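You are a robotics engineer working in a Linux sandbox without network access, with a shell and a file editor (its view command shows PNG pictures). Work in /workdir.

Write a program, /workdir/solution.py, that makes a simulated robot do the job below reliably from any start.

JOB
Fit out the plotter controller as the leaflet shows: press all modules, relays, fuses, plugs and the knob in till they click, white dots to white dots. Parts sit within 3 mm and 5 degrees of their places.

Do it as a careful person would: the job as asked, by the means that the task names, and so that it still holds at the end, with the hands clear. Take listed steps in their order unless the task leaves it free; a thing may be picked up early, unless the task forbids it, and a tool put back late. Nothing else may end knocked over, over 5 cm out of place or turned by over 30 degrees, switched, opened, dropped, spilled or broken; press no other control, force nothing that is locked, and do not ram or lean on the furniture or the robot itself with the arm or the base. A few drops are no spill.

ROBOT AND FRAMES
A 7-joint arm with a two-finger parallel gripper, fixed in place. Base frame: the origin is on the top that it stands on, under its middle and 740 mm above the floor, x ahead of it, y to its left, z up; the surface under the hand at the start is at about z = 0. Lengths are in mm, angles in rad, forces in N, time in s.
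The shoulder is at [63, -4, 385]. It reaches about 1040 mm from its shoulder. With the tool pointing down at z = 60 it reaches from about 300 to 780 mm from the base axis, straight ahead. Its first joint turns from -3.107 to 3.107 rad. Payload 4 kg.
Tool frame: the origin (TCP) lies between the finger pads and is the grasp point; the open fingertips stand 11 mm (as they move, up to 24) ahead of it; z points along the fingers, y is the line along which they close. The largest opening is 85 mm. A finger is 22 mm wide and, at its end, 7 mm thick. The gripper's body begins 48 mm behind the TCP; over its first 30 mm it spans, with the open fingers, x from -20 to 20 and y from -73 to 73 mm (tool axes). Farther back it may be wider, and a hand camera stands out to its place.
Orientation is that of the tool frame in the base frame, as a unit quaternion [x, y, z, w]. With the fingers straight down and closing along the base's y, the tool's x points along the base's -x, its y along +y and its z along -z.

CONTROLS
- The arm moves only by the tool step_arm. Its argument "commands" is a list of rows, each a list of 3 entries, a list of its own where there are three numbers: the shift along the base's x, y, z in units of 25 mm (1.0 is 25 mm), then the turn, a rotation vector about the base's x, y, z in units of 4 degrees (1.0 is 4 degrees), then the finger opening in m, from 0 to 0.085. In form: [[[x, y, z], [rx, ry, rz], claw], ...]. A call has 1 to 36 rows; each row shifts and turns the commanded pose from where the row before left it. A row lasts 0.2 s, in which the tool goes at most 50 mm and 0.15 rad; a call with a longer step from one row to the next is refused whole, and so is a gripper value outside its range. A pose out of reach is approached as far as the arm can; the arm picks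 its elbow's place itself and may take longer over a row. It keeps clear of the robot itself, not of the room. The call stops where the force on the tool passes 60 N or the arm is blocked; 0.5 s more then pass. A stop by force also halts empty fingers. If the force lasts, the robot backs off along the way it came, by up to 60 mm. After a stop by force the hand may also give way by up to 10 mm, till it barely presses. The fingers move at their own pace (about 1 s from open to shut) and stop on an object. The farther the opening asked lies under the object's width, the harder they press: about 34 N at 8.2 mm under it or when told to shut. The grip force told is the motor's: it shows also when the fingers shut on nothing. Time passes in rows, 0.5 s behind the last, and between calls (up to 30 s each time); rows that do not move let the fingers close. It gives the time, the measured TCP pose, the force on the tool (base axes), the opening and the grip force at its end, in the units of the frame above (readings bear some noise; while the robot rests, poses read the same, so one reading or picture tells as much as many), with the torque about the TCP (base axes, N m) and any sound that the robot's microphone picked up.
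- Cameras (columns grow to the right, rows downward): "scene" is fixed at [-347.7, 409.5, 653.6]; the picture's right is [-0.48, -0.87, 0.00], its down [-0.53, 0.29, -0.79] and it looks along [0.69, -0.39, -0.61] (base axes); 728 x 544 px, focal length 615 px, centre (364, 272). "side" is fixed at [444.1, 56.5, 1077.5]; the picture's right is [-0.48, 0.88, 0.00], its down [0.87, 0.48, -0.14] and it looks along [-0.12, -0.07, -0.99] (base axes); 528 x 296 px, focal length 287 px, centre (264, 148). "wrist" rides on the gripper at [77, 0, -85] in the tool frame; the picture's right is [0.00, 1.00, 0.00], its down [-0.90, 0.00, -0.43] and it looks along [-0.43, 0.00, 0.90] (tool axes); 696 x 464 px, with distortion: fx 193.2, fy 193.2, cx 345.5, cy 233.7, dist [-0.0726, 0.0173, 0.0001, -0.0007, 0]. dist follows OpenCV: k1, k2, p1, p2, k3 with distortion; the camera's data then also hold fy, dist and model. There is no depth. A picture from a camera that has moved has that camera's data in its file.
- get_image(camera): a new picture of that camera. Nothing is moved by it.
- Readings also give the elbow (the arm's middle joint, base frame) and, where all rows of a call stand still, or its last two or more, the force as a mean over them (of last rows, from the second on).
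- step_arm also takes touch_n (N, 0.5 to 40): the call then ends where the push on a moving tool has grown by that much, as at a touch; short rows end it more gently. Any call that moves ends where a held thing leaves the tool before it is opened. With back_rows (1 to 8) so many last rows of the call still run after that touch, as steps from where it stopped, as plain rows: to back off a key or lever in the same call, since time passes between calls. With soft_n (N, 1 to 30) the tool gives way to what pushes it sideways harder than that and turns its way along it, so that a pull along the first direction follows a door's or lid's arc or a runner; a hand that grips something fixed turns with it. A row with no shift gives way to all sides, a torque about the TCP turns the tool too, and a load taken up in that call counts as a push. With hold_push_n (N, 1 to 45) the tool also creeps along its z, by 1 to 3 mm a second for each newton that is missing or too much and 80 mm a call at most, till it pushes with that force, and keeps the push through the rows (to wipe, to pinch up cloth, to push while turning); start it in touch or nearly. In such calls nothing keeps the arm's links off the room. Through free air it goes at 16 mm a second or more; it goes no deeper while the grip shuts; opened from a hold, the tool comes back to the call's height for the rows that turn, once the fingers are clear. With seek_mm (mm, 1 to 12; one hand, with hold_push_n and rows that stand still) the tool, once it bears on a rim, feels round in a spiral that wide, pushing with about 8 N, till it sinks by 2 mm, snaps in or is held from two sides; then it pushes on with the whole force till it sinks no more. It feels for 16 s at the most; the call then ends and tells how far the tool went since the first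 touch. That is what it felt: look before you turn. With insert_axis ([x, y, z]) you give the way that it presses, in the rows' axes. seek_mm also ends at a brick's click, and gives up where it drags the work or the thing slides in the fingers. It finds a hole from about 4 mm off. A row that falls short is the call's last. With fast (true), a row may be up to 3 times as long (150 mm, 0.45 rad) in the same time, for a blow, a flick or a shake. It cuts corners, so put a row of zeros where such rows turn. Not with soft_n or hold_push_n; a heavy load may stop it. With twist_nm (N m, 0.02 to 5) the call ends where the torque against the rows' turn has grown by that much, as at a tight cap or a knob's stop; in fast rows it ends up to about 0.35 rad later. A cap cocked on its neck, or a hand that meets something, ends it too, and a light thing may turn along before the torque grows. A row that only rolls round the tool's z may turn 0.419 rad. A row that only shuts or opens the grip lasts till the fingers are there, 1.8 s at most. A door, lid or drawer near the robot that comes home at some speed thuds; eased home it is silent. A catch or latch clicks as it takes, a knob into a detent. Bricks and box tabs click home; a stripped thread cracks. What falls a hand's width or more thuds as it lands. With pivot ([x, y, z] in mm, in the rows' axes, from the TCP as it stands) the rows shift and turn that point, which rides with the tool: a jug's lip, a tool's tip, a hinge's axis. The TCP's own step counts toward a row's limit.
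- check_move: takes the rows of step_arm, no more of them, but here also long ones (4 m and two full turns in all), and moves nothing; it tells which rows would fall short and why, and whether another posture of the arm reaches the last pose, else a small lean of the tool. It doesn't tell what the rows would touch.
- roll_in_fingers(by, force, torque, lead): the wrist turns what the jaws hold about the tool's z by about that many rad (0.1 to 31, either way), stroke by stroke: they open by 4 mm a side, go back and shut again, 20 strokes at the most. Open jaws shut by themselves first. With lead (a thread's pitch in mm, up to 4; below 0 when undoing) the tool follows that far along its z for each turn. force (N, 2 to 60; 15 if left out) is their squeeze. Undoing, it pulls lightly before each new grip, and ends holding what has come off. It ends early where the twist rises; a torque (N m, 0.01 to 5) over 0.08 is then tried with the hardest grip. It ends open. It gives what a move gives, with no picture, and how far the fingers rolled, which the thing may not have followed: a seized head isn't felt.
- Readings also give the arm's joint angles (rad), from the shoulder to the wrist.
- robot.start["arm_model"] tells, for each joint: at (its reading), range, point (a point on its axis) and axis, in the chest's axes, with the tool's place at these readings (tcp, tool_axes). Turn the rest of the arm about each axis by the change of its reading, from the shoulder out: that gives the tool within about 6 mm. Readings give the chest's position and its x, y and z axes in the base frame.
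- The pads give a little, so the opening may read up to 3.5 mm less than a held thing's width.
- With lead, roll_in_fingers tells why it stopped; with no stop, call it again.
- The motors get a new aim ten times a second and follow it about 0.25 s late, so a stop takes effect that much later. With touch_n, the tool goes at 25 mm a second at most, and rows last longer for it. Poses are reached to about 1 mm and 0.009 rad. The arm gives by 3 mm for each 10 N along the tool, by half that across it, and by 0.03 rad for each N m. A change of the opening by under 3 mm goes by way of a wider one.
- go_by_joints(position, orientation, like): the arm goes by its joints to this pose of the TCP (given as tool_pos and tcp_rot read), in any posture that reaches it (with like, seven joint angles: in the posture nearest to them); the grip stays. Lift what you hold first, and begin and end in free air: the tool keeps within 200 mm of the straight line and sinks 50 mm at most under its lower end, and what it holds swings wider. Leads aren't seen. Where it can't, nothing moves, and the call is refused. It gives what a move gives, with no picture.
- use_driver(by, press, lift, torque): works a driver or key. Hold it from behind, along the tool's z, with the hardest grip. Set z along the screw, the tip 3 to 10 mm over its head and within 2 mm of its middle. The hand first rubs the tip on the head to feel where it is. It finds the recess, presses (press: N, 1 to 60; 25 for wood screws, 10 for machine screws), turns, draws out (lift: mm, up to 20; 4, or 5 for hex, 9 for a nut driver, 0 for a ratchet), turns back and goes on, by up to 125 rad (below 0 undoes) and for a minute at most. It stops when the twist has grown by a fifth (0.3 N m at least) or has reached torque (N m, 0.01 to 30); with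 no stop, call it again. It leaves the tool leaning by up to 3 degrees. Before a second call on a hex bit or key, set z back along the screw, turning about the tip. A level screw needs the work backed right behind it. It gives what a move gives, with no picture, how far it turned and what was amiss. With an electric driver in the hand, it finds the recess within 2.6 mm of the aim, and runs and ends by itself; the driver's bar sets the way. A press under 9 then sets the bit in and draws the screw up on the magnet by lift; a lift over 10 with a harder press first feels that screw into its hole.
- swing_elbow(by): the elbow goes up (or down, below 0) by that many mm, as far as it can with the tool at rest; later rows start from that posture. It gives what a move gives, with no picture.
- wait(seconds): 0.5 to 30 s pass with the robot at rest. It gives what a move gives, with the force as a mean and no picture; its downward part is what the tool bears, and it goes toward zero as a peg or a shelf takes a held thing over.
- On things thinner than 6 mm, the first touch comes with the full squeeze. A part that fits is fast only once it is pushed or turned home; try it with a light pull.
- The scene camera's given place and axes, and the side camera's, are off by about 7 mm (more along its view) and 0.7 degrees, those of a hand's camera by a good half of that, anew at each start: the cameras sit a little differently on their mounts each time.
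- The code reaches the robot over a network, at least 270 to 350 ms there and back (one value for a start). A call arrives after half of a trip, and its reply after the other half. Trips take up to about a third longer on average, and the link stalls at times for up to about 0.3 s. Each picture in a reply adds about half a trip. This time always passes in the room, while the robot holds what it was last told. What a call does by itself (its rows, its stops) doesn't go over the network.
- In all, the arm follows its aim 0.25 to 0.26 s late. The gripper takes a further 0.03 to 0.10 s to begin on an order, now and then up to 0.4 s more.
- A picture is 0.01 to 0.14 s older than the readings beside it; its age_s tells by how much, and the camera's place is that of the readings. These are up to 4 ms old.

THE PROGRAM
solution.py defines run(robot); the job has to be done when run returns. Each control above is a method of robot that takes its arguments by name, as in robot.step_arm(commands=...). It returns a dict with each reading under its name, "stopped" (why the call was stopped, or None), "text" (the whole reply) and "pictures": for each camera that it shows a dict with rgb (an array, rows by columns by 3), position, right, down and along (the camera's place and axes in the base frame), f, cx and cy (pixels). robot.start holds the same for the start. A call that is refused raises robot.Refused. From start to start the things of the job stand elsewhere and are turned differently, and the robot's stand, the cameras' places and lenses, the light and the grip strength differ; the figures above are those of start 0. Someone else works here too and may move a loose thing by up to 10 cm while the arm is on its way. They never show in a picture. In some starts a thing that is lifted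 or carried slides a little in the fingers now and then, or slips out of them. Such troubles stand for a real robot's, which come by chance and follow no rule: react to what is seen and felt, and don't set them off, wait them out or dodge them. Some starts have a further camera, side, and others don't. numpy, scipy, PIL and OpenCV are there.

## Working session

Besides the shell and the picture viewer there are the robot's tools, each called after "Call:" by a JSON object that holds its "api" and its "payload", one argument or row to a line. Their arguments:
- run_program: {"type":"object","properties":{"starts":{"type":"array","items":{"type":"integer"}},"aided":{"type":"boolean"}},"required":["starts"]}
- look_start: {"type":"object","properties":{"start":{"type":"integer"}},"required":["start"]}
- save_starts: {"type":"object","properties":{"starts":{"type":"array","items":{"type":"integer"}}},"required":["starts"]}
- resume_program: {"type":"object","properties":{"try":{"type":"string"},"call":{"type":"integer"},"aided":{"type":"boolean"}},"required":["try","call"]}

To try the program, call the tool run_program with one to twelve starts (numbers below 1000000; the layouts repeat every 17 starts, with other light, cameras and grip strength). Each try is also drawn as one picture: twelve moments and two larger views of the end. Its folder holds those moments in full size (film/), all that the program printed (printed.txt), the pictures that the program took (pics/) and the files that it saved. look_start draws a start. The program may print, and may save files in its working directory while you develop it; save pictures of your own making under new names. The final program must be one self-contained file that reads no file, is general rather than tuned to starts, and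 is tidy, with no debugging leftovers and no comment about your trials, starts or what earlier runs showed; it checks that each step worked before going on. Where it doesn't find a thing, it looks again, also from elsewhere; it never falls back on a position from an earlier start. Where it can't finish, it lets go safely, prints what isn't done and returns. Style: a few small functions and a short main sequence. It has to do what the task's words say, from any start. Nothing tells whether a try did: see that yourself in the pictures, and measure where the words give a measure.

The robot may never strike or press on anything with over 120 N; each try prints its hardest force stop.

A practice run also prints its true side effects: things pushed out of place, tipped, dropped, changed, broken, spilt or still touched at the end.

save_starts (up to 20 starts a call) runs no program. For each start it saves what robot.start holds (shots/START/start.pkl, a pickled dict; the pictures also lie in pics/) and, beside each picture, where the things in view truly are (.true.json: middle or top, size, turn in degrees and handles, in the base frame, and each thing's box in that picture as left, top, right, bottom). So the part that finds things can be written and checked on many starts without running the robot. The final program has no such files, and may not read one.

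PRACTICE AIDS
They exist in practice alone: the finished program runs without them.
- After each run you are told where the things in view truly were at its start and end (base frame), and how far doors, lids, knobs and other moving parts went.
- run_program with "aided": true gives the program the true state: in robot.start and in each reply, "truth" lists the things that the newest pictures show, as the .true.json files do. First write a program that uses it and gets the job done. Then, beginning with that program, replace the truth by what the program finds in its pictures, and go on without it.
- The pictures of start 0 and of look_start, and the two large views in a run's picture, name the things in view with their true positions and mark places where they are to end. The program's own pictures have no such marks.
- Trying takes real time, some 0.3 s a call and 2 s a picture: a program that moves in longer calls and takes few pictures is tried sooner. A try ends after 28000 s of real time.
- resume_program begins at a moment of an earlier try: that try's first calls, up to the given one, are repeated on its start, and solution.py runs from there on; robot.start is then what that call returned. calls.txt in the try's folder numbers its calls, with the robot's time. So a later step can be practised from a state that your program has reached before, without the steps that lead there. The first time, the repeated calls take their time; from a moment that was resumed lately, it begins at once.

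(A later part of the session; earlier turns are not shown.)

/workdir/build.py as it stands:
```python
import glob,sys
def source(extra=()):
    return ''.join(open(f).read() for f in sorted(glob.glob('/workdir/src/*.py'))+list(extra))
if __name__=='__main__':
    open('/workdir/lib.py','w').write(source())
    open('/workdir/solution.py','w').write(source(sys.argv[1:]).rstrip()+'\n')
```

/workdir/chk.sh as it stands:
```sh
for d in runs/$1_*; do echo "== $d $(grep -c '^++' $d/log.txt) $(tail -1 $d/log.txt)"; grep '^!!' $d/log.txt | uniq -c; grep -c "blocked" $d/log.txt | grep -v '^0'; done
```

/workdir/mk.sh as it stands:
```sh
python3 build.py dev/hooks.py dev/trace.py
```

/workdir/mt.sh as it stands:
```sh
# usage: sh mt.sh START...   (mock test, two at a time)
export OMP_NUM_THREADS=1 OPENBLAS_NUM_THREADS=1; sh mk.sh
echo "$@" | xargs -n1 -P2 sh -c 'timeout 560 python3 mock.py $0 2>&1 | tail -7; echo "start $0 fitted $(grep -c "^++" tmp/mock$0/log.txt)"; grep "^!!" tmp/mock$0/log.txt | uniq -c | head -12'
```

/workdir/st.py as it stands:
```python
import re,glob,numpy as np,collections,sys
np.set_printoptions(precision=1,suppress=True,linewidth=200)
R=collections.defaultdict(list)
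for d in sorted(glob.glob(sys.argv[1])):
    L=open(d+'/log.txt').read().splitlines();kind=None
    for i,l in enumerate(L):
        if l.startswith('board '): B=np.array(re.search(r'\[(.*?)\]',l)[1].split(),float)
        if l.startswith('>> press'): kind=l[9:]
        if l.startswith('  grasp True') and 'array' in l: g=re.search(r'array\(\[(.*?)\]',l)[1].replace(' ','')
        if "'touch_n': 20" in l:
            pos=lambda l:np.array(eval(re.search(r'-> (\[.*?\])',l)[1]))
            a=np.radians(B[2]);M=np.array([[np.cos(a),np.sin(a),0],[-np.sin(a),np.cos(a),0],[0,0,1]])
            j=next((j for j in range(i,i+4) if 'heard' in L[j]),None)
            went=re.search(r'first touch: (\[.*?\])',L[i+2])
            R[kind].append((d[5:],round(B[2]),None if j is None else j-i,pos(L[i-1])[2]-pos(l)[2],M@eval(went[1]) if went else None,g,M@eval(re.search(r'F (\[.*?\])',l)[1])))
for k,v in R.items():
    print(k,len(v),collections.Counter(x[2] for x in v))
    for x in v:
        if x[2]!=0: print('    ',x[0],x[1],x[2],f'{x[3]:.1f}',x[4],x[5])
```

```bash
cd /workdir && cat src/i_job.py; cat dev/hooks.py dev/trace.py
```

```text
# ---------------------------------------------------------------- handling the parts

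class Fitter:
    """Picks parts up, puts them down, slides them and presses them in."""

    def __init__(self, bench):
        self.bench, self.arm = bench, bench.arm
        self.grasp, self.taken_from = None, None
        self.start_afresh()

    def start_afresh(self):
        self.setbacks, self.margins = 0, itertools.cycle((1, 0.3, 0.1))

    def hover(self, tools, hand, obstacles):
        """Takes the hand above the handiest of these poses, and returns its index."""
        costs, postures = access(self.arm, tools, hand.boxes(), obstacles)
        for best in np.argsort(costs)[:min(4, np.isfinite(costs).sum())]:
            with contextlib.suppress(NoWay):
                self.arm.travel(backed_off(tools[best]), postures[best], self.bench.obstacles() + self.bench.unseen)
                return best
        raise NoWay('the place is out of reach')

    def hover_part(self, poses, without=None):
        """The same for poses of the part in its grasp; returns the chosen one."""
        tools = np.reshape(poses, (-1, 4, 4)) @ self.grasp.hold
        return poses[self.hover(tools, hand_model(self.grasp.width, SWEEP), self.bench.obstacles(without))]

    def confirm(self, part, pose, view):
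        """Checks in a close view, unless it is hidden, that the part still lies there, and returns its pose put right."""
        if not self.bench.obstacles().above(50).leave_sight(part.middle, view.camera[None, :3, 3])[0]:
            return pose
        model, view.things = part.kind.model, [thing for thing in view.things if thing[1] is not part.pose]
        patches = [Patch(view, part.middle, model.radius + 8, 0.5)]
        found, _ = refine(model, pose, patches, FLAT[:2], (1.5, 1, 1, 0.7, 0.7, 0.5))
        before, after = (match_of(model, each, patches) for each in (pose, found))
        correction = (found - pose)[:3, 3] * np.clip(4 * (after - before), 0.3, 1)
        if after + outline_match(model, found, patches) < 0.7 - 0.15 * self.setbacks or np.linalg.norm(correction) > 3:
            self.bench.lose(part)
            raise Setback(f'the {part.kind.name} is no longer where it was')
        return shift(correction) @ pose

    def pick_up(self, part, grasp):
        arm, model, self.grasp = self.arm, part.kind.model, grasp
        self.bench.set_fingers(grasp.width + SWEEP + 0.5)
        pose = self.hover_part(part.pose @ turn(Z, part.kind.spins), part)
        arm.glide(backed_off(pose @ grasp.hold, 0.55), touch_n=6)
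        pose = self.taken_from = self.confirm(part, pose, self.bench.look())
        self.bench.lose(part)
        arm.settle(pose @ grasp.hold, touch_n=6)
        if np.linalg.norm(step_between(arm.pose, pose @ grasp.hold)[:3]) > 2:
            raise Setback('the fingers met something')
        arm.set_fingers(0)
        miss = apply(inverse(arm.pose) @ pose, [model.middle]) - apply(inverse(grasp.hold), [model.middle])
        if arm.opening < 2.5:
            raise Setback(f'the fingers missed the {part.kind.name}')
        square = part.sure and -3.5 < arm.opening - grasp.width < 2.2
        arm.held = Part(part.kind, shift(miss[0] * (1, 0, 1)) @ inverse(grasp.hold), float(square))
        arm.glide(shift(6 * Z) @ arm.aim, rest=3)
        if arm.force[2] < -2:
            arm.glide(shift(-6 * Z) @ arm.aim)
            arm.held = None
            raise Setback('the fingers caught something else')
        arm.glide(backed_off(shift(-6 * Z) @ arm.aim))

    def let_go(self):
        """Opens the fingers if they are shut, and lifts them if they are low."""
        arm = self.arm
        arm.held = None
        if arm.asked == 0 and arm.opening > 1:
            arm.set_fingers(arm.opening + SWEEP - 0.5)
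        if arm.pose[2, 3] < 130:
            arm.glide(above := backed_off(arm.aim))
            if arm.stopped:
                arm.glide(above)

    def put_down(self, goals):
        arm, part = self.arm, self.arm.held
        pose = self.hover_part(goals)
        arm.settle(shift(8 * Z) @ pose @ inverse(part.pose), touch_n=6)
        arm.glide(shift(-14 * Z) @ arm.aim, pace=0.8, touch_n=2.5)
        miss = step_between(pose, arm.pose @ part.pose)[:3]
        self.bench.last_seen = pose[:3, 3]
        if part.sure and abs(miss[2]) < 2.5:
            self.bench.loose.append(Part(part.kind, shift(miss * (1, 1, 0)) @ pose))
        self.let_go()

    def slide(self, part):
        """Slides the part toward open space with a fingertip."""
        arm, bench, hand = self.arm, self.bench, hand_model(0)
        self.confirm(part, part.pose, bench.look_at(part.middle, 100, 30))
        obstacles = bench.obstacles(part, next(self.margins))
        nudge = choose_nudge(arm, part, obstacles)
        bench.set_fingers(0)
        start = nudge.starts[self.hover(nudge.starts, hand, obstacles)]
        bench.lose(part)
        arm.settle(shift(6 * Z) @ start, pace=3, touch_n=4)
        arm.glide(shift(-13 * Z) @ arm.aim, pace=0.8, touch_n=2)
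        on_top = hand.lowest(start) > nudge.floor + 2.5
        if on_top and hand.lowest(arm.pose) < nudge.floor + 1.2:
            raise Setback(f'the fingertip missed the {part.kind.name}')
        arm.glide(shift((-1 if on_top else 2) * Z) @ arm.aim)
        arm.glide(shift(nudge.stroke) @ arm.aim, pace=2.5, touch_n=8)
        bench.last_seen = (part.middle + nudge.outcome.middle) / 2
        self.let_go()

    def push_home(self, part, seat):
        """Pushes the held part down into its seat, and feels for the socket if it does not click."""
        arm, stroke, clicks = self.arm, part.kind.socket.high[2] - part.kind.seat + 3, self.arm.clicks
        inward = -0.5 * unit(seat[:3, 3])  # The arm gives outward as it pushes.
        arm.settle(shift(stroke * Z + inward) @ seat @ inverse(part.pose), touch_n=8)
        arm.glide(shift(-(stroke + 9) * Z) @ arm.aim, pace=1.0, touch_n=20)
        if arm.clicks == clicks:
            arm.glide(shift(4 * Z) @ arm.aim)
            arm.send([np.zeros(6)] * 20, hold_push_n=22, seek_mm=4, insert_axis=[0, 0, -1])
            arm.aim = arm.pose
        if arm.clicks == clicks and arm.stopped:
            arm.glide(shift(-9 * Z) @ arm.aim, pace=1.0, touch_n=14)

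    def press_in(self):
        arm, bench, part = self.arm, self.bench, self.arm.held
        if not part.sure:
            raise Setback(f'the {part.kind.name} sits askew in the fingers')
        seat = self.hover_part(bench.seats(part.kind))
        if not bench.check_board(bench.look()):
            seat = self.hover_part(bench.seats(part.kind))
        clicks = arm.clicks
        with contextlib.suppress(Setback):
            self.push_home(part, seat)
        if arm.clicks == clicks:
            raise Setback(f'the {part.kind.name} ' + ('did not click' if arm.held else 'slipped out over its socket'))
        bench.fitted.append(Part(part.kind, seat))
        self.start_afresh()
        self.let_go()

    def put_aside(self):
        """Puts the held part down wherever that can be done; it will be looked at anew."""
        arm, bench = self.arm, self.bench
        arm.held.match = 0
        arm.glide(backed_off(arm.aim))
        for goals in [*lay_bys(bench, arm.held.kind, bench.obstacles()), [self.taken_from]]:
            with contextlib.suppress(NoWay):
                return self.put_down(goals)
        arm.glide(shift(-arm.pose[2, 3] * Z) @ arm.aim, touch_n=3)
        self.let_go()

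    def recover(self):
        """After a setback: gets the hand empty and clear."""
        for _ in range(4):
            self.bench.last_seen = self.arm.pose[:3, 3]
            with contextlib.suppress(Setback):
                return self.put_aside() if self.arm.held else self.let_go()

    def advance(self, part):
        """Fits the part or, if no grasp allows that, moves it to where it is easier to take."""
        bench, obstacles = self.bench, self.bench.obstacles(part, 1 + self.setbacks % 3)
        if part.sure and (grasp := choose_grasp(self.arm, part, bench.seats(part.kind), obstacles, firm=True)):
            self.pick_up(part, grasp)
            return self.press_in()
        for poses in lay_bys(bench, part.kind, obstacles):
            goals = [pose for pose in poses if np.linalg.norm(step_between(part.pose, pose)) > 40]
            if grasp := choose_grasp(self.arm, part, goals, obstacles):
                self.pick_up(part, grasp)
                return self.put_down(goals)
        self.slide(part)

    def fit_all(self, kind):
        """Fills the sockets of this kind, as far as it can."""
        bench = self.bench
        self.start_afresh()
        for _ in range(10 + 6 * len(kind.places)):
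            if not bench.seats(kind) or self.setbacks > 6:
                return
            try:
                if kind in bench.missing(kind.colour):
                    bench.search(kind)
                self.advance(bench.next_part(kind))
            except Setback as setback:
                print(setback)
                self.setbacks += 1
                self.recover()


def survey(bench):
    """Finds the workplace and the parts; tells whether it could."""
    for _ in range(3):
        try:
            bench.explore()
            bench.search_table([*HUES, 'black'])
            return True
        except Setback as setback:
            print(setback)
    return False


def run(robot):
    bench = Bench(Arm(robot))
    if survey(bench):
        fitter = Fitter(bench)
        for kind in LEAFLET_ORDER:
            fitter.fit_all(kind)
    bench.arm.glide(shift(60 * Z) @ bench.arm.aim)
    for kind in LEAFLET_ORDER:
        if lacking := len(kind.places) - sum(part.kind is kind for part in bench.fitted):
            print(f'Not fitted: {lacking} x {kind.name}')

import pickle as _pk, time as _time, traceback as _tb
np.set_printoptions(precision=2, suppress=True, linewidth=200)
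_T0=_time.time()
def log(*a):
    with open('log.txt','a') as f: f.write(' '.join(map(str,a))+'\n')
class Spy:
    """wraps the robot: logs calls, saves pictures"""
    def __init__(s,robot):
        s.r=robot;s.start=robot.start;s.Refused=robot.Refused;s.n=0;s.k=0;s.last=robot.start;s.tag='';s.truth=robot.start.get('truth',[])
        globals()['SPY']=s
    def __getattr__(s,name):
        def call(**kw):
            s.k+=1
            try: r=getattr(s.r,name)(**kw)
            except s.Refused as e:
                log(f'    #{s.k}',name,'REFUSED',e,{k:np.round(v,2) for k,v in kw.items() if k!='commands'});raise
            s.truth=r.get('truth',s.truth)
            if name=='get_image':
                d=dict(r);d['state']={k:v for k,v in s.last.items() if k not in('pictures','truth','arm_model')};d['tag']=s.tag;d['call']=s.k
                d['pictures']={c:{k:v for k,v in p.items() if k!='rgb'} for c,p in r['pictures'].items()}
                _pk.dump(d,open(f'shot{s.n:03d}.pkl','wb'));log(f'    #{s.k} shot {s.n}',s.tag);s.n+=1
            elif 'tool_pos' in r:
                s.last=r
                extra=[l for l in r['text'].split('\n') if l.split(':')[0] not in('time','tool_pos','tcp_rot','ft_force','mean force','torque','grip_width','finger_force','joint angles','elbow','chest position','chest axes',"joints allow a turn about the tool's z of")]
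                o={k:v for k,v in kw.items() if k not in('commands','position','orientation','like')}
                dq=f"dq {np.abs(np.array(r['joint angles'])-kw['like']).max():.2f} q {np.array(r['joint angles'])}" if 'like' in kw else f"d {np.sum([c[0] for c in kw['commands']],0)*25} g{kw['commands'][-1][2]*1000:.1f}" if 'commands' in kw else ''
                log(f'    #{s.k}',name[:4],f"t{r['time']:.0f}/{_time.time()-_T0:.0f}",dq,o or '','->',r['tool_pos'],'F',r.get('mean force',r['ft_force']),'w',r['grip_width'],r['finger_force'],*extra)
            return r
        return call
def xyy(P): return np.r_[P[:2,3],heading(P[:3,0])]
import builtins as _bi
def print(*a): log('!!',*a)
def _wrap(owner,name,before=None,after=None):
    f=getattr(owner,name) if owner else globals()[name]
    def g(*a,**k):
        if before: before(*a,**k)
        t=_time.process_time();r=f(*a,**k)
        if after: after(r,round(_time.process_time()-t,1),*a,**k)
        return r
    setattr(owner,name,g) if owner else globals().__setitem__(name,g)
def _tag(t): SPY.tag=t;log('>>',t)
def _true(p):
    T=[t for t in SPY.truth if 'size' in t and 'centre' in t and max(t['size'])<60]
    if not T: return ''
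    t=min(T,key=lambda t:np.linalg.norm(t['centre']-p));return f"TRUE {t['name']} {t['centre']} {t['yaw']} {t['tilt']}" if np.linalg.norm(t['centre']-p)<40 else 'TRUE none'
def _desc(p): return f"{p.kind.name} {p.middle.round(1)} yaw {heading(p.pose[:3,0]):.1f} up {p.pose[2,:3]} m {p.match:.2f} lead {p.lead:.1f}"
def _state(b):
    _pk.dump(dict(board=b.board,trays=b.trays,frame=b.frame,furniture=[p for _,p in b.furniture],mount=b.arm.mount,gains=b.arm.gains,held=b.arm.held and (LEAFLET_ORDER.index(b.arm.held.kind),b.arm.held.pose),
      **{k:[(LEAFLET_ORDER.index(p.kind),p.pose) for p in getattr(b,k)] for k in('loose','fitted')}),open(f'state{SPY.k:04d}.pkl','wb'))
_wrap(Bench,'explore',lambda s:_tag('explore'),lambda r,t,s:(log('board',xyy(s.board),'mount',step_between(CAMERA_MOUNT,s.arm.mount),'frame',xyy(s.frame),s.arm.gains,t),_state(s)))
_wrap(Bench,'search_table',lambda s,c:_tag('survey'),lambda r,t,s,*a:_state(s))
_wrap(Bench,'search_board',lambda s,c:_tag('boardsearch'))
_wrap(Bench,'inspect',lambda s,p,c:_tag(f'inspect {c} {p.round()}'))
_wrap(None,'recognise',None,lambda r,t,k,v,*a:log('  rec',len(v),_desc(r),t,_true(r.middle)))
_wrap(None,'fit_marks',None,lambda r,t,v,b,*a,**k:log('  marks',len(r[2]),step_between(b,r[0])[[0,1,5]]))
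_wrap(None,'choose_grasp',None,lambda r,t,a,p,g,o,firm=False:log('  grasp',firm,len(g),r and (f'{r.width:.1f}',r.hold[:3,2],apply(r.hold,[tip_reach(r.width)*Z])[0]),t))
_wrap(Fitter,'advance',lambda s,p:(_state(s.bench),log('==',_desc(p))))
_wrap(Fitter,'pick_up',lambda s,p,g:_tag('pick '+p.kind.name),lambda r,t,s,p,g:(_state(s.bench),log('  held',s.arm.held.middle)))
_wrap(Bench,'search_near',lambda s,c,p:_tag(f'near {p}'))
_wrap(Fitter,'slide',lambda s,p:_tag('drag'))
_wrap(None,'choose_nudge',None,lambda r,t,*a:log('  drag',(apply(r.starts[0],[24*Z])[0]-a[1].middle*(1,1,0)).round(),r.stroke,'lean',lean_of(r.starts[0,2,2]).round(),t))
_wrap(Fitter,'confirm',None,lambda r,t,s,p,q,v:log('  confirm',(r-q)[:2,3]))
_wrap(Fitter,'put_down',lambda s,g:_tag('put'))
_wrap(Fitter,'press_in',lambda s:_tag('press '+s.arm.held.kind.name),lambda r,t,s:log('++ fitted',s.bench.fitted[-1].kind.name))
_wrap(Bench,'track_trays',lambda s,*v:setattr(SPY,'trays',list(s.trays)),lambda r,t,s,*v:log('  trays',*[step_between(a,b)[[0,1,5]] for a,b in zip(SPY.trays,s.trays)],t))
def _inhand(r,t,s,*a):
    assert _time.time()-_T0<4200,'dev time limit'
    if s.held and SPY.truth:
        P=s.pose@s.held.pose;m=apply(P,[s.held.kind.model.middle])[0];t=min([t for t in SPY.truth if 'size' in t and 'centre' in t] or [dict(centre=0*X,size=[99],tilt=0)],key=lambda t:np.linalg.norm(t['centre']-m)+99*(max(t['size'])>60));d=(t['centre']-m)@s.pose[:3,:3]
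        dt=t['tilt']-np.degrees(np.arccos(np.clip(P[2,2],-1,1)))
        if 1.3<np.linalg.norm(d)<22 or abs(dt)>3 and np.linalg.norm(d)<22: log('      SLID',d.round(1),round(dt))
_wrap(Arm,'read',None,_inhand)
_run=run
def run(robot):
    try: _run(Spy(robot))
    except Exception: log('CRASH',_tb.format_exc());raise
    finally: log('cpu',round(_time.process_time()),'real',round(_time.time()-_T0),'MB',__import__('resource').getrusage(0).ru_maxrss>>10)
```

```bash
cd /workdir; timeout 575 sh mt.sh 2 15
```

```text
MOCK: out of reach [-4.99 10.49  1.21  0.96  0.46  0.  ]
MOCK: out of reach [-3.14  6.61  1.15  0.61  0.29  0.  ]
MOCK: out of reach [-3.14  6.61  1.15  0.61  0.29  0.  ]
MOCK: out of reach [-3.76  7.9   1.26  0.73  0.35  0.  ]
MOCK: out of reach [-4.89 10.29  0.74  0.94  0.45 -0.  ]
15 robot time 1177 cpu 184 
start 15 fitted 16
MOCK: out of reach [-1.95 -4.82  0.37 -0.44  0.18 -0.  ]
MOCK: out of reach [-2.68 -6.62  0.21 -0.6   0.24 -0.  ]
2 robot time 1111 cpu 188 
start 2 fitted 16
```

```bash
cd /workdir && sh mk.sh && cp -r src tmp/src_024
```

```text
(no output)
```

Call:
{"api": "run_program", "payload": {
  "starts": [2012,2013,2014,2015,2016,2017,2018,2019,2020,2021,2022,2008]
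}}

```text
start 2012: the program ran to its end; ended at 1362 s after 580 calls; force stops 0; side effects: none; picture: runs/024_start2012/film.png
truly, at the start (base frame, mm): controller main board middle [350.0, -335.0, 21.0], turned 180.0 degrees; purple driver module middle [612.0, -235.0, 20.0], turned 71.0 degrees; purple driver module middle [710.0, -231.0, 20.0], turned 75.0 degrees; purple driver module middle [542.0, -207.0, 20.0], turned -97.0 degrees; purple driver module middle [589.0, -144.0, 11.0], turned 83.0 degrees; green motor plug middle [-70.0, -296.0, 11.0], turned -120.0 degrees; green motor plug middle [144.0, -219.0, 20.0], turned -133.0 degrees; green motor plug middle [81.0, -264.0, 20.0], turned 113.0 degrees; green motor plug middle [220.0, -279.0, 6.0], turned -92.0 degrees; orange power plug middle [348.0, -152.0, 11.0], turned 174.0 degrees; red blade fuse middle [235.0, -226.0, 3.0], turned -163.0 degrees; yellow blade fuse middle [-5.0, -422.0, 12.0], turned -148.0 degrees; blue relay middle [415.0, -108.0, 11.0], turned -118.0 degrees; blue relay middle [81.0, -498.0, 11.0], turned -117.0 degrees; red processor module middle [586.0, -339.0, 18.0], turned 55.0 degrees; grey display module middle [511.0, -307.0, 17.0], turned -10.0 degrees
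truly, at the end (base frame, mm): controller main board middle [350.0, -335.0, 21.0], turned 180.0 degrees; purple driver module middle [430.0, -345.0, 33.0], turned -180.0 degrees; purple driver module middle [388.0, -345.0, 33.0], turned 180.0 degrees; purple driver module middle [304.0, -345.0, 33.0], turned 180.0 degrees; purple driver module middle [346.0, -345.0, 33.0], turned 180.0 degrees; green motor plug middle [304.0, -389.0, 34.0], turned 180.0 degrees; green motor plug middle [388.0, -389.0, 34.0], turned 180.0 degrees; green motor plug middle [346.0, -389.0, 34.0], turned 180.0 degrees; green motor plug middle [430.0, -389.0, 34.0], turned -180.0 degrees; orange power plug middle [264.0, -389.0, 34.0], turned 180.0 degrees; red blade fuse middle [264.0, -357.0, 32.0], turned 180.0 degrees; yellow blade fuse middle [265.0, -325.0, 33.0], turned 180.0 degrees; blue relay middle [294.0, -291.0, 33.0], turned 180.0 degrees; blue relay middle [262.0, -291.0, 33.0], turned 180.0 degrees; red processor module middle [427.0, -293.0, 31.0], turned -180.0 degrees; grey display module middle [368.0, -293.0, 31.0], turned 180.0 degrees

start 2013: the program ran to its end; ended at 2273 s after 810 calls; force stops 0; side effects: none; picture: runs/024_start2013/film.png
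truly, at the start (base frame, mm): controller main board middle [370.0, 200.0, 21.0], turned -94.0 degrees; purple driver module middle [228.0, 575.0, 20.0], turned 148.0 degrees; purple driver module middle [333.0, 534.0, 20.0], turned 6.0 degrees; purple driver module middle [178.0, 303.0, 11.0], turned -42.0 degrees; purple driver module middle [155.0, 215.0, 11.0], turned 102.0 degrees; green motor plug middle [572.0, -85.0, 11.0], turned -148.0 degrees; green motor plug middle [524.0, -203.0, 11.0], turned -71.0 degrees; green motor plug middle [346.0, -139.0, 20.0], turned -25.0 degrees; green motor plug middle [261.0, -57.0, 20.0], turned 145.0 degrees; orange power plug middle [423.0, -51.0, 20.0], turned -150.0 degrees; red blade fuse middle [230.0, -129.0, 12.0], turned 73.0 degrees; yellow blade fuse middle [358.0, -230.0, 3.0], turned 26.0 degrees; blue relay middle [270.0, -251.0, 11.0], turned -150.0 degrees; blue relay middle [345.0, -91.0, 20.0], turned 157.0 degrees; red processor module middle [169.0, 359.0, 14.0], turned -167.0 degrees; grey display module middle [418.0, 509.0, 17.0], turned -27.0 degrees
truly, at the end (base frame, mm): controller main board middle [370.0, 200.0, 21.0], turned -94.0 degrees; purple driver module middle [380.0, 196.0, 33.0], turned -94.0 degrees; purple driver module middle [382.0, 237.0, 33.0], turned -94.0 degrees; purple driver module middle [385.0, 279.0, 33.0], turned -94.0 degrees; purple driver module middle [377.0, 154.0, 33.0], turned -94.0 degrees; green motor plug middle [429.0, 277.0, 34.0], turned -94.0 degrees; green motor plug middle [421.0, 151.0, 34.0], turned -94.0 degrees; green motor plug middle [423.0, 193.0, 34.0], turned -94.0 degrees; green motor plug middle [426.0, 235.0, 34.0], turned -94.0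 degrees; orange power plug middle [418.0, 111.0, 34.0], turned -94.0 degrees; red blade fuse middle [386.0, 113.0, 32.0], turned -94.0 degrees; yellow blade fuse middle [354.0, 115.0, 32.0], turned -94.0 degrees; blue relay middle [322.0, 147.0, 33.0], turned -94.0 degrees; blue relay middle [320.0, 115.0, 33.0], turned -94.0 degrees; red processor module middle [333.0, 279.0, 31.0], turned -94.0 degrees; grey display module middle [329.0, 221.0, 31.0], turned -94.0 degrees

start 2014: the program ran to its end; ended at 2440 s after 992 calls; force stops 0; side effects: none; picture: runs/024_start2014/film.png
truly, at the start (base frame, mm): controller main board middle [295.0, 333.0, 21.0], turned -1.0 degrees; purple driver module middle [39.0, 319.0, 20.0], turned 166.0 degrees; purple driver module middle [13.0, 476.0, 8.0], turned 5.0 degrees; purple driver module middle [53.0, 419.0, 20.0], turned 12.0 degrees; purple driver module middle [-90.0, 273.0, 11.0], turned -162.0 degrees; green motor plug middle [456.0, 233.0, 20.0], turned -35.0 degrees; green motor plug middle [641.0, 316.0, 20.0], turned 171.0 degrees; green motor plug middle [667.0, 468.0, 11.0], turned -64.0 degrees; green motor plug middle [739.0, 284.0, 11.0], turned 110.0 degrees; orange power plug middle [573.0, 240.0, 20.0], turned -80.0 degrees; red blade fuse middle [614.0, 213.0, 12.0], turned -164.0 degrees; yellow blade fuse middle [414.0, 129.0, 3.0], turned 146.0 degrees; blue relay middle [519.0, 319.0, 20.0], turned -47.0 degrees; blue relay middle [444.0, 185.0, 11.0], turned 67.0 degrees; red processor module middle [201.0, 444.0, 9.0], turned 3.0 degrees; grey display module middle [308.0, 185.0, 8.0], turned -116.0 degrees
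truly, at the end (base frame, mm): controller main board middle [294.0, 331.0, 21.0], turned 0.0 degrees; purple driver module middle [340.0, 341.0, 33.0], turned 0.0 degrees; purple driver module middle [298.0, 341.0, 33.0], turned 0.0 degrees; purple driver module middle [256.0, 341.0, 33.0], turned 0.0 degrees; purple driver module middle [214.0, 341.0, 33.0], turned 0.0 degrees; green motor plug middle [256.0, 385.0, 34.0], turned 0.0 degrees; green motor plug middle [214.0, 385.0, 34.0], turned 0.0 degrees; green motor plug middle [340.0, 385.0, 34.0], turned 0.0 degrees; green motor plug middle [298.0, 385.0, 34.0], turned 0.0 degrees; orange power plug middle [380.0, 385.0, 34.0], turned 0.0 degrees; red blade fuse middle [380.0, 353.0, 32.0], turned 0.0 degrees; yellow blade fuse middle [380.0, 321.0, 32.0], turned 0.0 degrees; blue relay middle [350.0, 287.0, 33.0], turned 0.0 degrees; blue relay middle [382.0, 287.0, 33.0], turned 0.0 degrees; red processor module middle [218.0, 289.0, 31.0], turned 0.0 degrees; grey display module middle [276.0, 289.0, 31.0], turned 0.0 degrees

start 2015: the program ran to its end; ended at 1500 s after 629 calls; force stops 0; side effects: none; picture: runs/024_start2015/film.png
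truly, at the start (base frame, mm): controller main board middle [285.0, 400.0, 21.0], turned -90.0 degrees; purple driver module middle [142.0, 601.0, 20.0], turned -57.0 degrees; purple driver module middle [224.0, 711.0, 20.0], turned -31.0 degrees; purple driver module middle [399.0, 636.0, 8.0], turned -154.0 degrees; purple driver module middle [167.0, 651.0, 20.0], turned -159.0 degrees; green motor plug middle [146.0, 486.0, 11.0], turned 111.0 degrees; green motor plug middle [395.0, 478.0, 11.0], turned 4.0 degrees; green motor plug middle [107.0, 259.0, 11.0], turned 89.0 degrees; green motor plug middle [446.0, 5.0, 11.0], turned -125.0 degrees; orange power plug middle [339.0, 205.0, 20.0], turned -151.0 degrees; red blade fuse middle [358.0, 153.0, 12.0], turned -27.0 degrees; yellow blade fuse middle [184.0, 285.0, 3.0], turned -56.0 degrees; blue relay middle [89.0, 453.0, 11.0], turned 120.0 degrees; blue relay middle [291.0, 192.0, 20.0], turned -107.0 degrees; red processor module middle [83.0, 697.0, 9.0], turned 9.0 degrees; grey display module middle [440.0, 723.0, 8.0], turned -100.0 degrees
truly, at the end (base frame, mm): controller main board middle [285.0, 400.0, 21.0], turned -90.0 degrees; purple driver module middle [295.0, 354.0, 33.0], turned -90.0 degrees; purple driver module middle [295.0, 438.0, 33.0], turned -90.0 degrees; purple driver module middle [295.0, 396.0, 33.0], turned -90.0 degrees; purple driver module middle [295.0, 480.0, 33.0], turned -90.0 degrees; green motor plug middle [339.0, 480.0, 34.0], turned -90.0 degrees; green motor plug middle [339.0, 438.0, 34.0], turned -90.0 degrees; green motor plug middle [339.0, 396.0, 34.0], turned -90.0 degrees; green motor plug middle [339.0, 354.0, 34.0], turned -90.0 degrees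; orange power plug middle [339.0, 314.0, 34.0], turned -90.0 degrees; red blade fuse middle [307.0, 314.0, 32.0], turned -90.0 degrees; yellow blade fuse middle [275.0, 314.0, 32.0], turned -90.0 degrees; blue relay middle [241.0, 312.0, 33.0], turned -90.0 degrees; blue relay middle [241.0, 344.0, 33.0], turned -90.0 degrees; red processor module middle [243.0, 477.0, 31.0], turned -90.0 degrees; grey display module middle [243.0, 418.0, 32.0], turned -90.0 degrees

start 2016: the program ran to its end; ended at 1562 s after 662 calls; force stops 0; side effects: none; picture: runs/024_start2016/film.png
truly, at the start (base frame, mm): controller main board middle [357.0, 81.0, 21.0], turned 135.0 degrees; purple driver module middle [165.0, 123.0, 20.0], turned -144.0 degrees; purple driver module middle [53.0, 269.0, 20.0], turned -162.0 degrees; purple driver module middle [269.0, 421.0, 11.0], turned 55.0 degrees; purple driver module middle [432.0, 167.0, 11.0], turned -36.0 degrees; green motor plug middle [309.0, -72.0, 11.0], turned 140.0 degrees; green motor plug middle [557.0, -98.0, 20.0], turned -128.0 degrees; green motor plug middle [515.0, 116.0, 11.0], turned -72.0 degrees; green motor plug middle [485.0, -236.0, 20.0], turned 45.0 degrees; orange power plug middle [689.0, 40.0, 11.0], turned 12.0 degrees; red blade fuse middle [563.0, -2.0, 12.0], turned -90.0 degrees; yellow blade fuse middle [638.0, -179.0, 12.0], turned -137.0 degrees; blue relay middle [333.0, -102.0, 11.0], turned 97.0 degrees; blue relay middle [817.0, -90.0, 11.0], turned -98.0 degrees; red processor module middle [121.0, 253.0, 18.0], turned -76.0 degrees; grey display module middle [285.0, 465.0, 8.0], turned -37.0 degrees
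truly, at the end (base frame, mm): controller main board middle [357.0, 81.0, 21.0], turned 135.0 degrees; purple driver module middle [318.0, 107.0, 33.0], turned 135.0 degrees; purple driver module middle [377.0, 47.0, 33.0], turned 135.0 degrees; purple driver module middle [347.0, 77.0, 33.0], turned 135.0 degrees; purple driver module middle [406.0, 17.0, 33.0], turned 135.0 degrees; green motor plug middle [375.0, -14.0, 34.0], turned 135.0 degrees; green motor plug middle [286.0, 76.0, 34.0], turned 135.0 degrees; green motor plug middle [345.0, 16.0, 34.0], turned 135.0 degrees; green motor plug middle [316.0, 46.0, 34.0], turned 134.0 degrees; orange power plug middle [258.0, 104.0, 34.0], turned 135.0 degrees; red blade fuse middle [281.0, 127.0, 32.0], turned -45.0 degrees; yellow blade fuse middle [304.0, 149.0, 32.0], turned -45.0 degrees; blue relay middle [349.0, 152.0, 33.0], turned 135.0 degrees; blue relay middle [327.0, 175.0, 33.0], turned 135.0 degrees; red processor module middle [441.0, 56.0, 31.0], turned 135.0 degrees; grey display module middle [400.0, 98.0, 31.0], turned 135.0 degrees

start 2017: the program ran to its end; ended at 1651 s after 697 calls; force stops 0; side effects: none; picture: runs/024_start2017/film.png
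truly, at the start (base frame, mm): controller main board middle [330.0, 211.0, 21.0], turned 6.0 degrees; purple driver module middle [403.0, 517.0, 20.0], turned 77.0 degrees; purple driver module middle [298.0, 462.0, 20.0], turned 130.0 degrees; purple driver module middle [476.0, 354.0, 11.0], turned 159.0 degrees; purple driver module middle [237.0, 494.0, 20.0], turned -108.0 degrees; green motor plug middle [354.0, -204.0, 6.0], turned -94.0 degrees; green motor plug middle [246.0, -171.0, 20.0], turned -111.0 degrees; green motor plug middle [171.0, -4.0, 11.0], turned 83.0 degrees; green motor plug middle [271.0, -107.0, 20.0], turned -164.0 degrees; orange power plug middle [331.0, -88.0, 20.0], turned 165.0 degrees; red blade fuse middle [412.0, -195.0, 3.0], turned 168.0 degrees; yellow blade fuse middle [207.0, -237.0, 3.0], turned -177.0 degrees; blue relay middle [137.0, 261.0, 11.0], turned 3.0 degrees; blue relay middle [283.0, -192.0, 10.0], turned -9.0 degrees; red processor module middle [20.0, 442.0, 9.0], turned 119.0 degrees; grey display module middle [334.0, 402.0, 17.0], turned 151.0 degrees
truly, at the end (base frame, mm): controller main board middle [330.0, 211.0, 21.0], turned 6.0 degrees; purple driver module middle [333.0, 221.0, 33.0], turned 6.0 degrees; purple driver module middle [374.0, 225.0, 33.0], turned 6.0 degrees; purple driver module middle [249.0, 213.0, 33.0], turned 6.0 degrees; purple driver module middle [291.0, 217.0, 33.0], turned 6.0 degrees; green motor plug middle [244.0, 257.0, 34.0], turned 5.0 degrees; green motor plug middle [370.0, 269.0, 34.0], turned 6.0 degrees; green motor plug middle [328.0, 265.0, 34.0], turned 6.0 degrees; green motor plug middle [287.0, 261.0, 34.0], turned 5.0 degrees; orange power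 plug middle [410.0, 273.0, 34.0], turned 6.0 degrees; red blade fuse middle [413.0, 241.0, 32.0], turned -174.0 degrees; yellow blade fuse middle [417.0, 209.0, 32.0], turned 6.0 degrees; blue relay middle [422.0, 176.0, 33.0], turned 6.0 degrees; blue relay middle [390.0, 173.0, 33.0], turned 6.0 degrees; red processor module middle [257.0, 162.0, 31.0], turned 6.0 degrees; grey display module middle [316.0, 167.0, 31.0], turned 6.0 degrees

start 2018: the program ran to its end; ended at 1933 s after 845 calls; force stops 0; side effects: none; picture: runs/024_start2018/film.png
truly, at the start (base frame, mm): controller main board middle [458.0, -228.0, 21.0], turned -101.0 degrees; purple driver module middle [852.0, -233.0, 8.0], turned -98.0 degrees; purple driver module middle [769.0, -292.0, 20.0], turned 83.0 degrees; purple driver module middle [609.0, -368.0, 20.0], turned 174.0 degrees; purple driver module middle [568.0, -393.0, 11.0], turned -88.0 degrees; green motor plug middle [327.0, -291.0, 11.0], turned 15.0 degrees; green motor plug middle [62.0, -259.0, 11.0], turned -57.0 degrees; green motor plug middle [101.0, -217.0, 20.0], turned -106.0 degrees; green motor plug middle [197.0, -410.0, 11.0], turned 3.0 degrees; orange power plug middle [383.0, -396.0, 11.0], turned -103.0 degrees; red blade fuse middle [321.0, -236.0, 3.0], turned 175.0 degrees; yellow blade fuse middle [176.0, -480.0, 3.0], turned 128.0 degrees; blue relay middle [273.0, -410.0, 10.0], turned 163.0 degrees; blue relay middle [247.0, -389.0, 11.0], turned -87.0 degrees; red processor module middle [734.0, -480.0, 9.0], turned -174.0 degrees; grey display module middle [718.0, -171.0, 17.0], turned 124.0 degrees
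truly, at the end (base frame, mm): controller main board middle [458.0, -229.0, 21.0], turned -101.0 degrees; purple driver module middle [468.0, -234.0, 33.0], turned -101.0 degrees; purple driver module middle [475.0, -193.0, 33.0], turned -101.0 degrees; purple driver module middle [483.0, -152.0, 33.0], turned -101.0 degrees; purple driver module middle [460.0, -276.0, 33.0], turned -101.0 degrees; green motor plug middle [518.0, -201.0, 34.0], turned -101.0 degrees; green motor plug middle [526.0, -160.0, 34.0], turned -101.0 degrees; green motor plug middle [511.0, -243.0, 34.0], turned -101.0 degrees; green motor plug middle [503.0, -284.0, 34.0], turned -101.0 degrees; orange power plug middle [496.0, -323.0, 34.0], turned -100.0 degrees; red blade fuse middle [464.0, -317.0, 32.0], turned -101.0 degrees; yellow blade fuse middle [433.0, -312.0, 32.0], turned -101.0 degrees; blue relay middle [399.0, -307.0, 33.0], turned -100.0 degrees; blue relay middle [405.0, -276.0, 33.0], turned -100.0 degrees; red processor module middle [431.0, -146.0, 31.0], turned -101.0 degrees; grey display module middle [420.0, -203.0, 31.0], turned -101.0 degrees

start 2019: the program ran to its end; ended at 2284 s after 969 calls; force stops 0; side effects: none; picture: runs/024_start2019/film.png
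truly, at the start (base frame, mm): controller main board middle [348.0, 458.0, 21.0], turned -89.0 degrees; purple driver module middle [91.0, 600.0, 11.0], turned -137.0 degrees; purple driver module middle [546.0, 758.0, 11.0], turned 133.0 degrees; purple driver module middle [170.0, 780.0, 11.0], turned -83.0 degrees; purple driver module middle [348.0, 625.0, 20.0], turned -152.0 degrees; green motor plug middle [360.0, 44.0, 11.0], turned 117.0 degrees; green motor plug middle [511.0, 142.0, 11.0], turned 15.0 degrees; green motor plug middle [218.0, 316.0, 11.0], turned -27.0 degrees; green motor plug middle [219.0, 192.0, 20.0], turned 75.0 degrees; red blade fuse middle [338.0, 281.0, 12.0], turned 18.0 degrees; yellow blade fuse middle [249.0, 246.0, 13.0], turned 76.0 degrees; blue relay middle [230.0, 536.0, 11.0], turned -20.0 degrees; blue relay middle [169.0, 524.0, 11.0], turned 90.0 degrees; red processor module middle [229.0, 623.0, 18.0], turned 62.0 degrees; grey display module middle [296.0, 637.0, 17.0], turned 26.0 degrees; black menu knob middle [201.0, 702.0, 17.0], turned -49.0 degrees
truly, at the end (base frame, mm): controller main board middle [348.0, 458.0, 21.0], turned -89.0 degrees; purple driver module middle [358.0, 496.0, 33.0], turned -89.0 degrees; purple driver module middle [359.0, 412.0, 33.0], turned -89.0 degrees; purple driver module middle [358.0, 538.0, 33.0], turned -90.0 degrees; purple driver module middle [358.0, 454.0, 33.0], turned -89.0 degrees; green motor plug middle [401.0, 538.0, 34.0], turned -90.0 degrees; green motor plug middle [403.0, 412.0, 34.0], turned -89.0 degrees; green motor plug middle [402.0, 496.0, 34.0], turned -90.0 degrees; green motor plug middle [402.0, 454.0, 34.0], turned -89.0 degrees;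 orange power plug middle [403.0, 372.0, 34.0], turned -90.0 degrees; red blade fuse middle [371.0, 372.0, 33.0], turned -89.0 degrees; yellow blade fuse middle [339.0, 372.0, 32.0], turned -89.0 degrees; blue relay middle [305.0, 401.0, 33.0], turned -90.0 degrees; blue relay middle [305.0, 369.0, 33.0], turned -89.0 degrees; red processor module middle [306.0, 534.0, 31.0], turned -89.0 degrees; grey display module middle [306.0, 475.0, 31.0], turned -90.0 degrees

start 2020: the program ran to its end; ended at 1764 s after 733 calls; force stops 0; side effects: none; picture: runs/024_start2020/film.png
truly, at the start (base frame, mm): controller main board middle [285.0, 400.0, 21.0], turned -90.0 degrees; purple driver module middle [161.0, 506.0, 11.0], turned -83.0 degrees; purple driver module middle [180.0, 639.0, 20.0], turned 163.0 degrees; purple driver module middle [40.0, 506.0, 11.0], turned 94.0 degrees; purple driver module middle [40.0, 670.0, 11.0], turned 160.0 degrees; green motor plug middle [407.0, 290.0, 11.0], turned -117.0 degrees; green motor plug middle [138.0, 287.0, 11.0], turned -51.0 degrees; green motor plug middle [231.0, 74.0, 20.0], turned -27.0 degrees; green motor plug middle [391.0, 248.0, 11.0], turned -137.0 degrees; orange power plug middle [353.0, 66.0, 20.0], turned 26.0 degrees; red blade fuse middle [532.0, 114.0, 3.0], turned 16.0 degrees; yellow blade fuse middle [416.0, 95.0, 3.0], turned -30.0 degrees; blue relay middle [50.0, 373.0, 11.0], turned 146.0 degrees; blue relay middle [139.0, 152.0, 20.0], turned 139.0 degrees; red processor module middle [285.0, 765.0, 18.0], turned 20.0 degrees; grey display module middle [112.0, 400.0, 8.0], turned 43.0 degrees
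truly, at the end (base frame, mm): controller main board middle [285.0, 400.0, 21.0], turned -90.0 degrees; purple driver module middle [295.0, 480.0, 33.0], turned -90.0 degrees; purple driver module middle [295.0, 438.0, 33.0], turned -90.0 degrees; purple driver module middle [295.0, 354.0, 33.0], turned -90.0 degrees; purple driver module middle [295.0, 396.0, 33.0], turned -90.0 degrees; green motor plug middle [339.0, 396.0, 34.0], turned -90.0 degrees; green motor plug middle [339.0, 480.0, 34.0], turned -90.0 degrees; green motor plug middle [339.0, 354.0, 34.0], turned -90.0 degrees; green motor plug middle [339.0, 438.0, 34.0], turned -90.0 degrees; orange power plug middle [339.0, 314.0, 34.0], turned -90.0 degrees; red blade fuse middle [307.0, 314.0, 32.0], turned -90.0 degrees; yellow blade fuse middle [275.0, 314.0, 32.0], turned -90.0 degrees; blue relay middle [241.0, 344.0, 33.0], turned -90.0 degrees; blue relay middle [241.0, 312.0, 33.0], turned -90.0 degrees; red processor module middle [243.0, 477.0, 31.0], turned -90.0 degrees; grey display module middle [243.0, 418.0, 31.0], turned -90.0 degrees

start 2021: the program ran to its end; ended at 1388 s after 615 calls; force stops 0; side effects: none; picture: runs/024_start2021/film.png
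truly, at the start (base frame, mm): controller main board middle [370.0, -71.0, 21.0], turned -136.0 degrees; purple driver module middle [256.0, 37.0, 11.0], turned -9.0 degrees; purple driver module middle [472.0, 197.0, 20.0], turned 14.0 degrees; purple driver module middle [576.0, 182.0, 20.0], turned -72.0 degrees; purple driver module middle [614.0, -23.0, 11.0], turned -17.0 degrees; green motor plug middle [152.0, -190.0, 20.0], turned -155.0 degrees; green motor plug middle [55.0, -328.0, 6.0], turned 72.0 degrees; green motor plug middle [262.0, -205.0, 20.0], turned -163.0 degrees; green motor plug middle [80.0, -382.0, 6.0], turned -45.0 degrees; orange power plug middle [181.0, -495.0, 11.0], turned -48.0 degrees; red blade fuse middle [124.0, -157.0, 12.0], turned 2.0 degrees; yellow blade fuse middle [197.0, -236.0, 12.0], turned -21.0 degrees; blue relay middle [108.0, -244.0, 20.0], turned 86.0 degrees; blue relay middle [304.0, -390.0, 11.0], turned -59.0 degrees; red processor module middle [678.0, 113.0, 18.0], turned -83.0 degrees; grey display module middle [433.0, 141.0, 17.0], turned -50.0 degrees
truly, at the end (base frame, mm): controller main board middle [370.0, -71.0, 21.0], turned -136.0 degrees; purple driver module middle [405.0, -51.0, 33.0], turned -136.0 degrees; purple driver module middle [374.0, -80.0, 33.0], turned -136.0 degrees; purple driver module middle [435.0, -22.0, 33.0], turned -136.0 degrees; purple driver module middle [344.0, -110.0, 33.0], turned -136.0 degrees; green motor plug middle [435.0, -83.0, 34.0], turned -135.0 degrees; green motor plug middle [405.0, -112.0, 34.0], turned -136.0 degrees; green motor plug middle [375.0, -141.0, 34.0], turned -136.0 degrees; green motor plug middle [465.0, -53.0, 34.0], turned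 -136.0 degrees; orange power plug middle [347.0, -169.0, 34.0], turned -136.0 degrees; red blade fuse middle [325.0, -146.0, 32.0], turned -136.0 degrees; yellow blade fuse middle [302.0, -124.0, 32.0], turned 44.0 degrees; blue relay middle [277.0, -101.0, 33.0], turned -136.0 degrees; blue relay middle [300.0, -78.0, 33.0], turned -136.0 degrees; red processor module middle [396.0, 13.0, 31.0], turned -136.0 degrees; grey display module middle [354.0, -28.0, 31.0], turned -136.0 degrees

start 2022: the program ran to its end; ended at 1474 s after 641 calls; force stops 0; side effects: none; picture: runs/024_start2022/film.png
truly, at the start (base frame, mm): controller main board middle [520.0, 46.0, 21.0], turned -135.0 degrees; purple driver module middle [699.0, 194.0, 20.0], turned 62.0 degrees; purple driver module middle [705.0, 341.0, 20.0], turned 142.0 degrees; purple driver module middle [633.0, 146.0, 20.0], turned -87.0 degrees; purple driver module middle [778.0, 304.0, 20.0], turned 19.0 degrees; green motor plug middle [389.0, 184.0, 11.0], turned -80.0 degrees; green motor plug middle [223.0, -170.0, 20.0], turned 136.0 degrees; green motor plug middle [414.0, -296.0, 11.0], turned -102.0 degrees; green motor plug middle [451.0, -173.0, 11.0], turned 98.0 degrees; orange power plug middle [346.0, -144.0, 20.0], turned 6.0 degrees; red blade fuse middle [468.0, -99.0, 7.0], turned 139.0 degrees; yellow blade fuse middle [491.0, -306.0, 3.0], turned -109.0 degrees; blue relay middle [414.0, 105.0, 11.0], turned 12.0 degrees; blue relay middle [372.0, 4.0, 10.0], turned 158.0 degrees; red processor module middle [675.0, 278.0, 18.0], turned -19.0 degrees; grey display module middle [492.0, 223.0, 8.0], turned 2.0 degrees
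truly, at the end (base frame, mm): controller main board middle [520.0, 46.0, 21.0], turned -135.0 degrees; purple driver module middle [524.0, 36.0, 33.0], turned -135.0 degrees; purple driver module middle [583.0, 95.0, 33.0], turned -135.0 degrees; purple driver module middle [554.0, 66.0, 33.0], turned -135.0 degrees; purple driver module middle [494.0, 6.0, 33.0], turned -135.0 degrees; green motor plug middle [555.0, 5.0, 34.0], turned -135.0 degrees; green motor plug middle [585.0, 35.0, 34.0], turned -135.0 degrees; green motor plug middle [526.0, -25.0, 34.0], turned -135.0 degrees; green motor plug middle [615.0, 64.0, 34.0], turned -135.0 degrees; orange power plug middle [497.0, -53.0, 34.0], turned -135.0 degrees; red blade fuse middle [474.0, -31.0, 32.0], turned -135.0 degrees; yellow blade fuse middle [452.0, -8.0, 32.0], turned -135.0 degrees; blue relay middle [426.0, 15.0, 33.0], turned -135.0 degrees; blue relay middle [449.0, 37.0, 33.0], turned -135.0 degrees; red processor module middle [544.0, 130.0, 31.0], turned -135.0 degrees; grey display module middle [503.0, 88.0, 31.0], turned -135.0 degrees

start 2008: the program ran to its end; ended at 1651 s after 690 calls; force stops 0; side effects: none; picture: runs/024_start2008/film.png
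truly, at the start (base frame, mm): controller main board middle [335.0, 400.0, 21.0], turned -90.0 degrees; purple driver module middle [414.0, 676.0, 20.0], turned 31.0 degrees; purple driver module middle [159.0, 479.0, 11.0], turned 178.0 degrees; purple driver module middle [222.0, 549.0, 20.0], turned -74.0 degrees; purple driver module middle [171.0, 688.0, 11.0], turned -138.0 degrees; green motor plug middle [148.0, 398.0, 11.0], turned -104.0 degrees; green motor plug middle [217.0, 407.0, 11.0], turned -32.0 degrees; green motor plug middle [498.0, 27.0, 11.0], turned 166.0 degrees; green motor plug middle [330.0, 195.0, 20.0], turned -154.0 degrees; orange power plug middle [268.0, 116.0, 20.0], turned -133.0 degrees; red blade fuse middle [381.0, 264.0, 6.0], turned -153.0 degrees; yellow blade fuse middle [355.0, 76.0, 12.0], turned 178.0 degrees; blue relay middle [159.0, 239.0, 8.0], turned -87.0 degrees; blue relay middle [362.0, 11.0, 11.0], turned -124.0 degrees; red processor module middle [246.0, 716.0, 18.0], turned 116.0 degrees; grey display module middle [181.0, 552.0, 12.0], turned -98.0 degrees
truly, at the end (base frame, mm): controller main board middle [335.0, 400.0, 21.0], turned -90.0 degrees; purple driver module middle [345.0, 354.0, 33.0], turned -90.0 degrees; purple driver module middle [345.0, 438.0, 33.0], turned -90.0 degrees; purple driver module middle [345.0, 480.0, 33.0], turned -90.0 degrees; purple driver module middle [345.0, 396.0, 33.0], turned -90.0 degrees; green motor plug middle [389.0, 438.0, 34.0], turned -90.0 degrees; green motor plug middle [389.0, 354.0, 34.0], turned -90.0 degrees; green motor plug middle [389.0, 480.0, 34.0], turned -90.0 degrees; green motor plug middle [389.0, 396.0, 34.0], turned -90.0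 degrees; orange power plug middle [389.0, 314.0, 34.0], turned -90.0 degrees; red blade fuse middle [357.0, 314.0, 32.0], turned -90.0 degrees; yellow blade fuse middle [325.0, 314.0, 32.0], turned -90.0 degrees; blue relay middle [291.0, 344.0, 33.0], turned -90.0 degrees; blue relay middle [291.0, 312.0, 33.0], turned -90.0 degrees; red processor module middle [293.0, 477.0, 31.0], turned -90.0 degrees; grey display module middle [293.0, 418.0, 31.0], turned -90.0 degrees
```

```bash
cd /workdir && sh chk.sh 024; python3 st.py 'runs/024_*'
```

```text
== runs/024_start2008 16 cpu 221 real 1724 MB 685
== runs/024_start2012 16 cpu 188 real 1557 MB 673
== runs/024_start2013 16 cpu 581 real 2415 MB 664
== runs/024_start2014 16 cpu 440 real 2433 MB 670
      1 !! the motor plug slipped out of the fingers
      1 !! the motor plug did not click
      3 !! no motor plug was found
      1 !! the motor plug slipped out of the fingers
== runs/024_start2015 16 cpu 197 real 1624 MB 670
== runs/024_start2016 16 cpu 227 real 1720 MB 664
      1 !! the driver slipped out over its socket
      1 !! the processor slipped out of the fingers
== runs/024_start2017 16 cpu 220 real 1760 MB 688
      1 !! the motor plug slipped out of the fingers
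      1 !! the relay slipped out of the fingers
== runs/024_start2018 16 cpu 240 real 1875 MB 693
== runs/024_start2019 16 cpu 318 real 2175 MB 665
      1 !! the motor plug slipped out of the fingers
      1 !! the motor plug is no longer where it was
      1 !! the motor plug slipped out of the fingers
      1 !! no power plug was found
== runs/024_start2020 16 cpu 214 real 1785 MB 705
      1 !! the driver slipped out of the fingers
      1 !! the processor did not click
      1 !! the relay slipped out of the fingers
== runs/024_start2021 16 cpu 175 real 1519 MB 672
== runs/024_start2022 16 cpu 175 real 1596 MB 697
motor plug 49 Counter({0: 48, None: 1})
     024_start2014 -1 None 3.6 [-1.5 -0.4 -4.2] 0.,0.,-1.
power plug 12 Counter({0: 12})
driver 48 Counter({0: 48})
yellow fuse 12 Counter({0: 12})
red fuse 12 Counter({0: 12})
processor 13 Counter({0: 12, None: 1})
     024_start2020 -90 None 9.0 [3.4 0.4 0. ] 0.5,0.,-0.87
display 12 Counter({0: 12})
relay 24 Counter({0: 24})
knob 12 Counter({0: 12})
```

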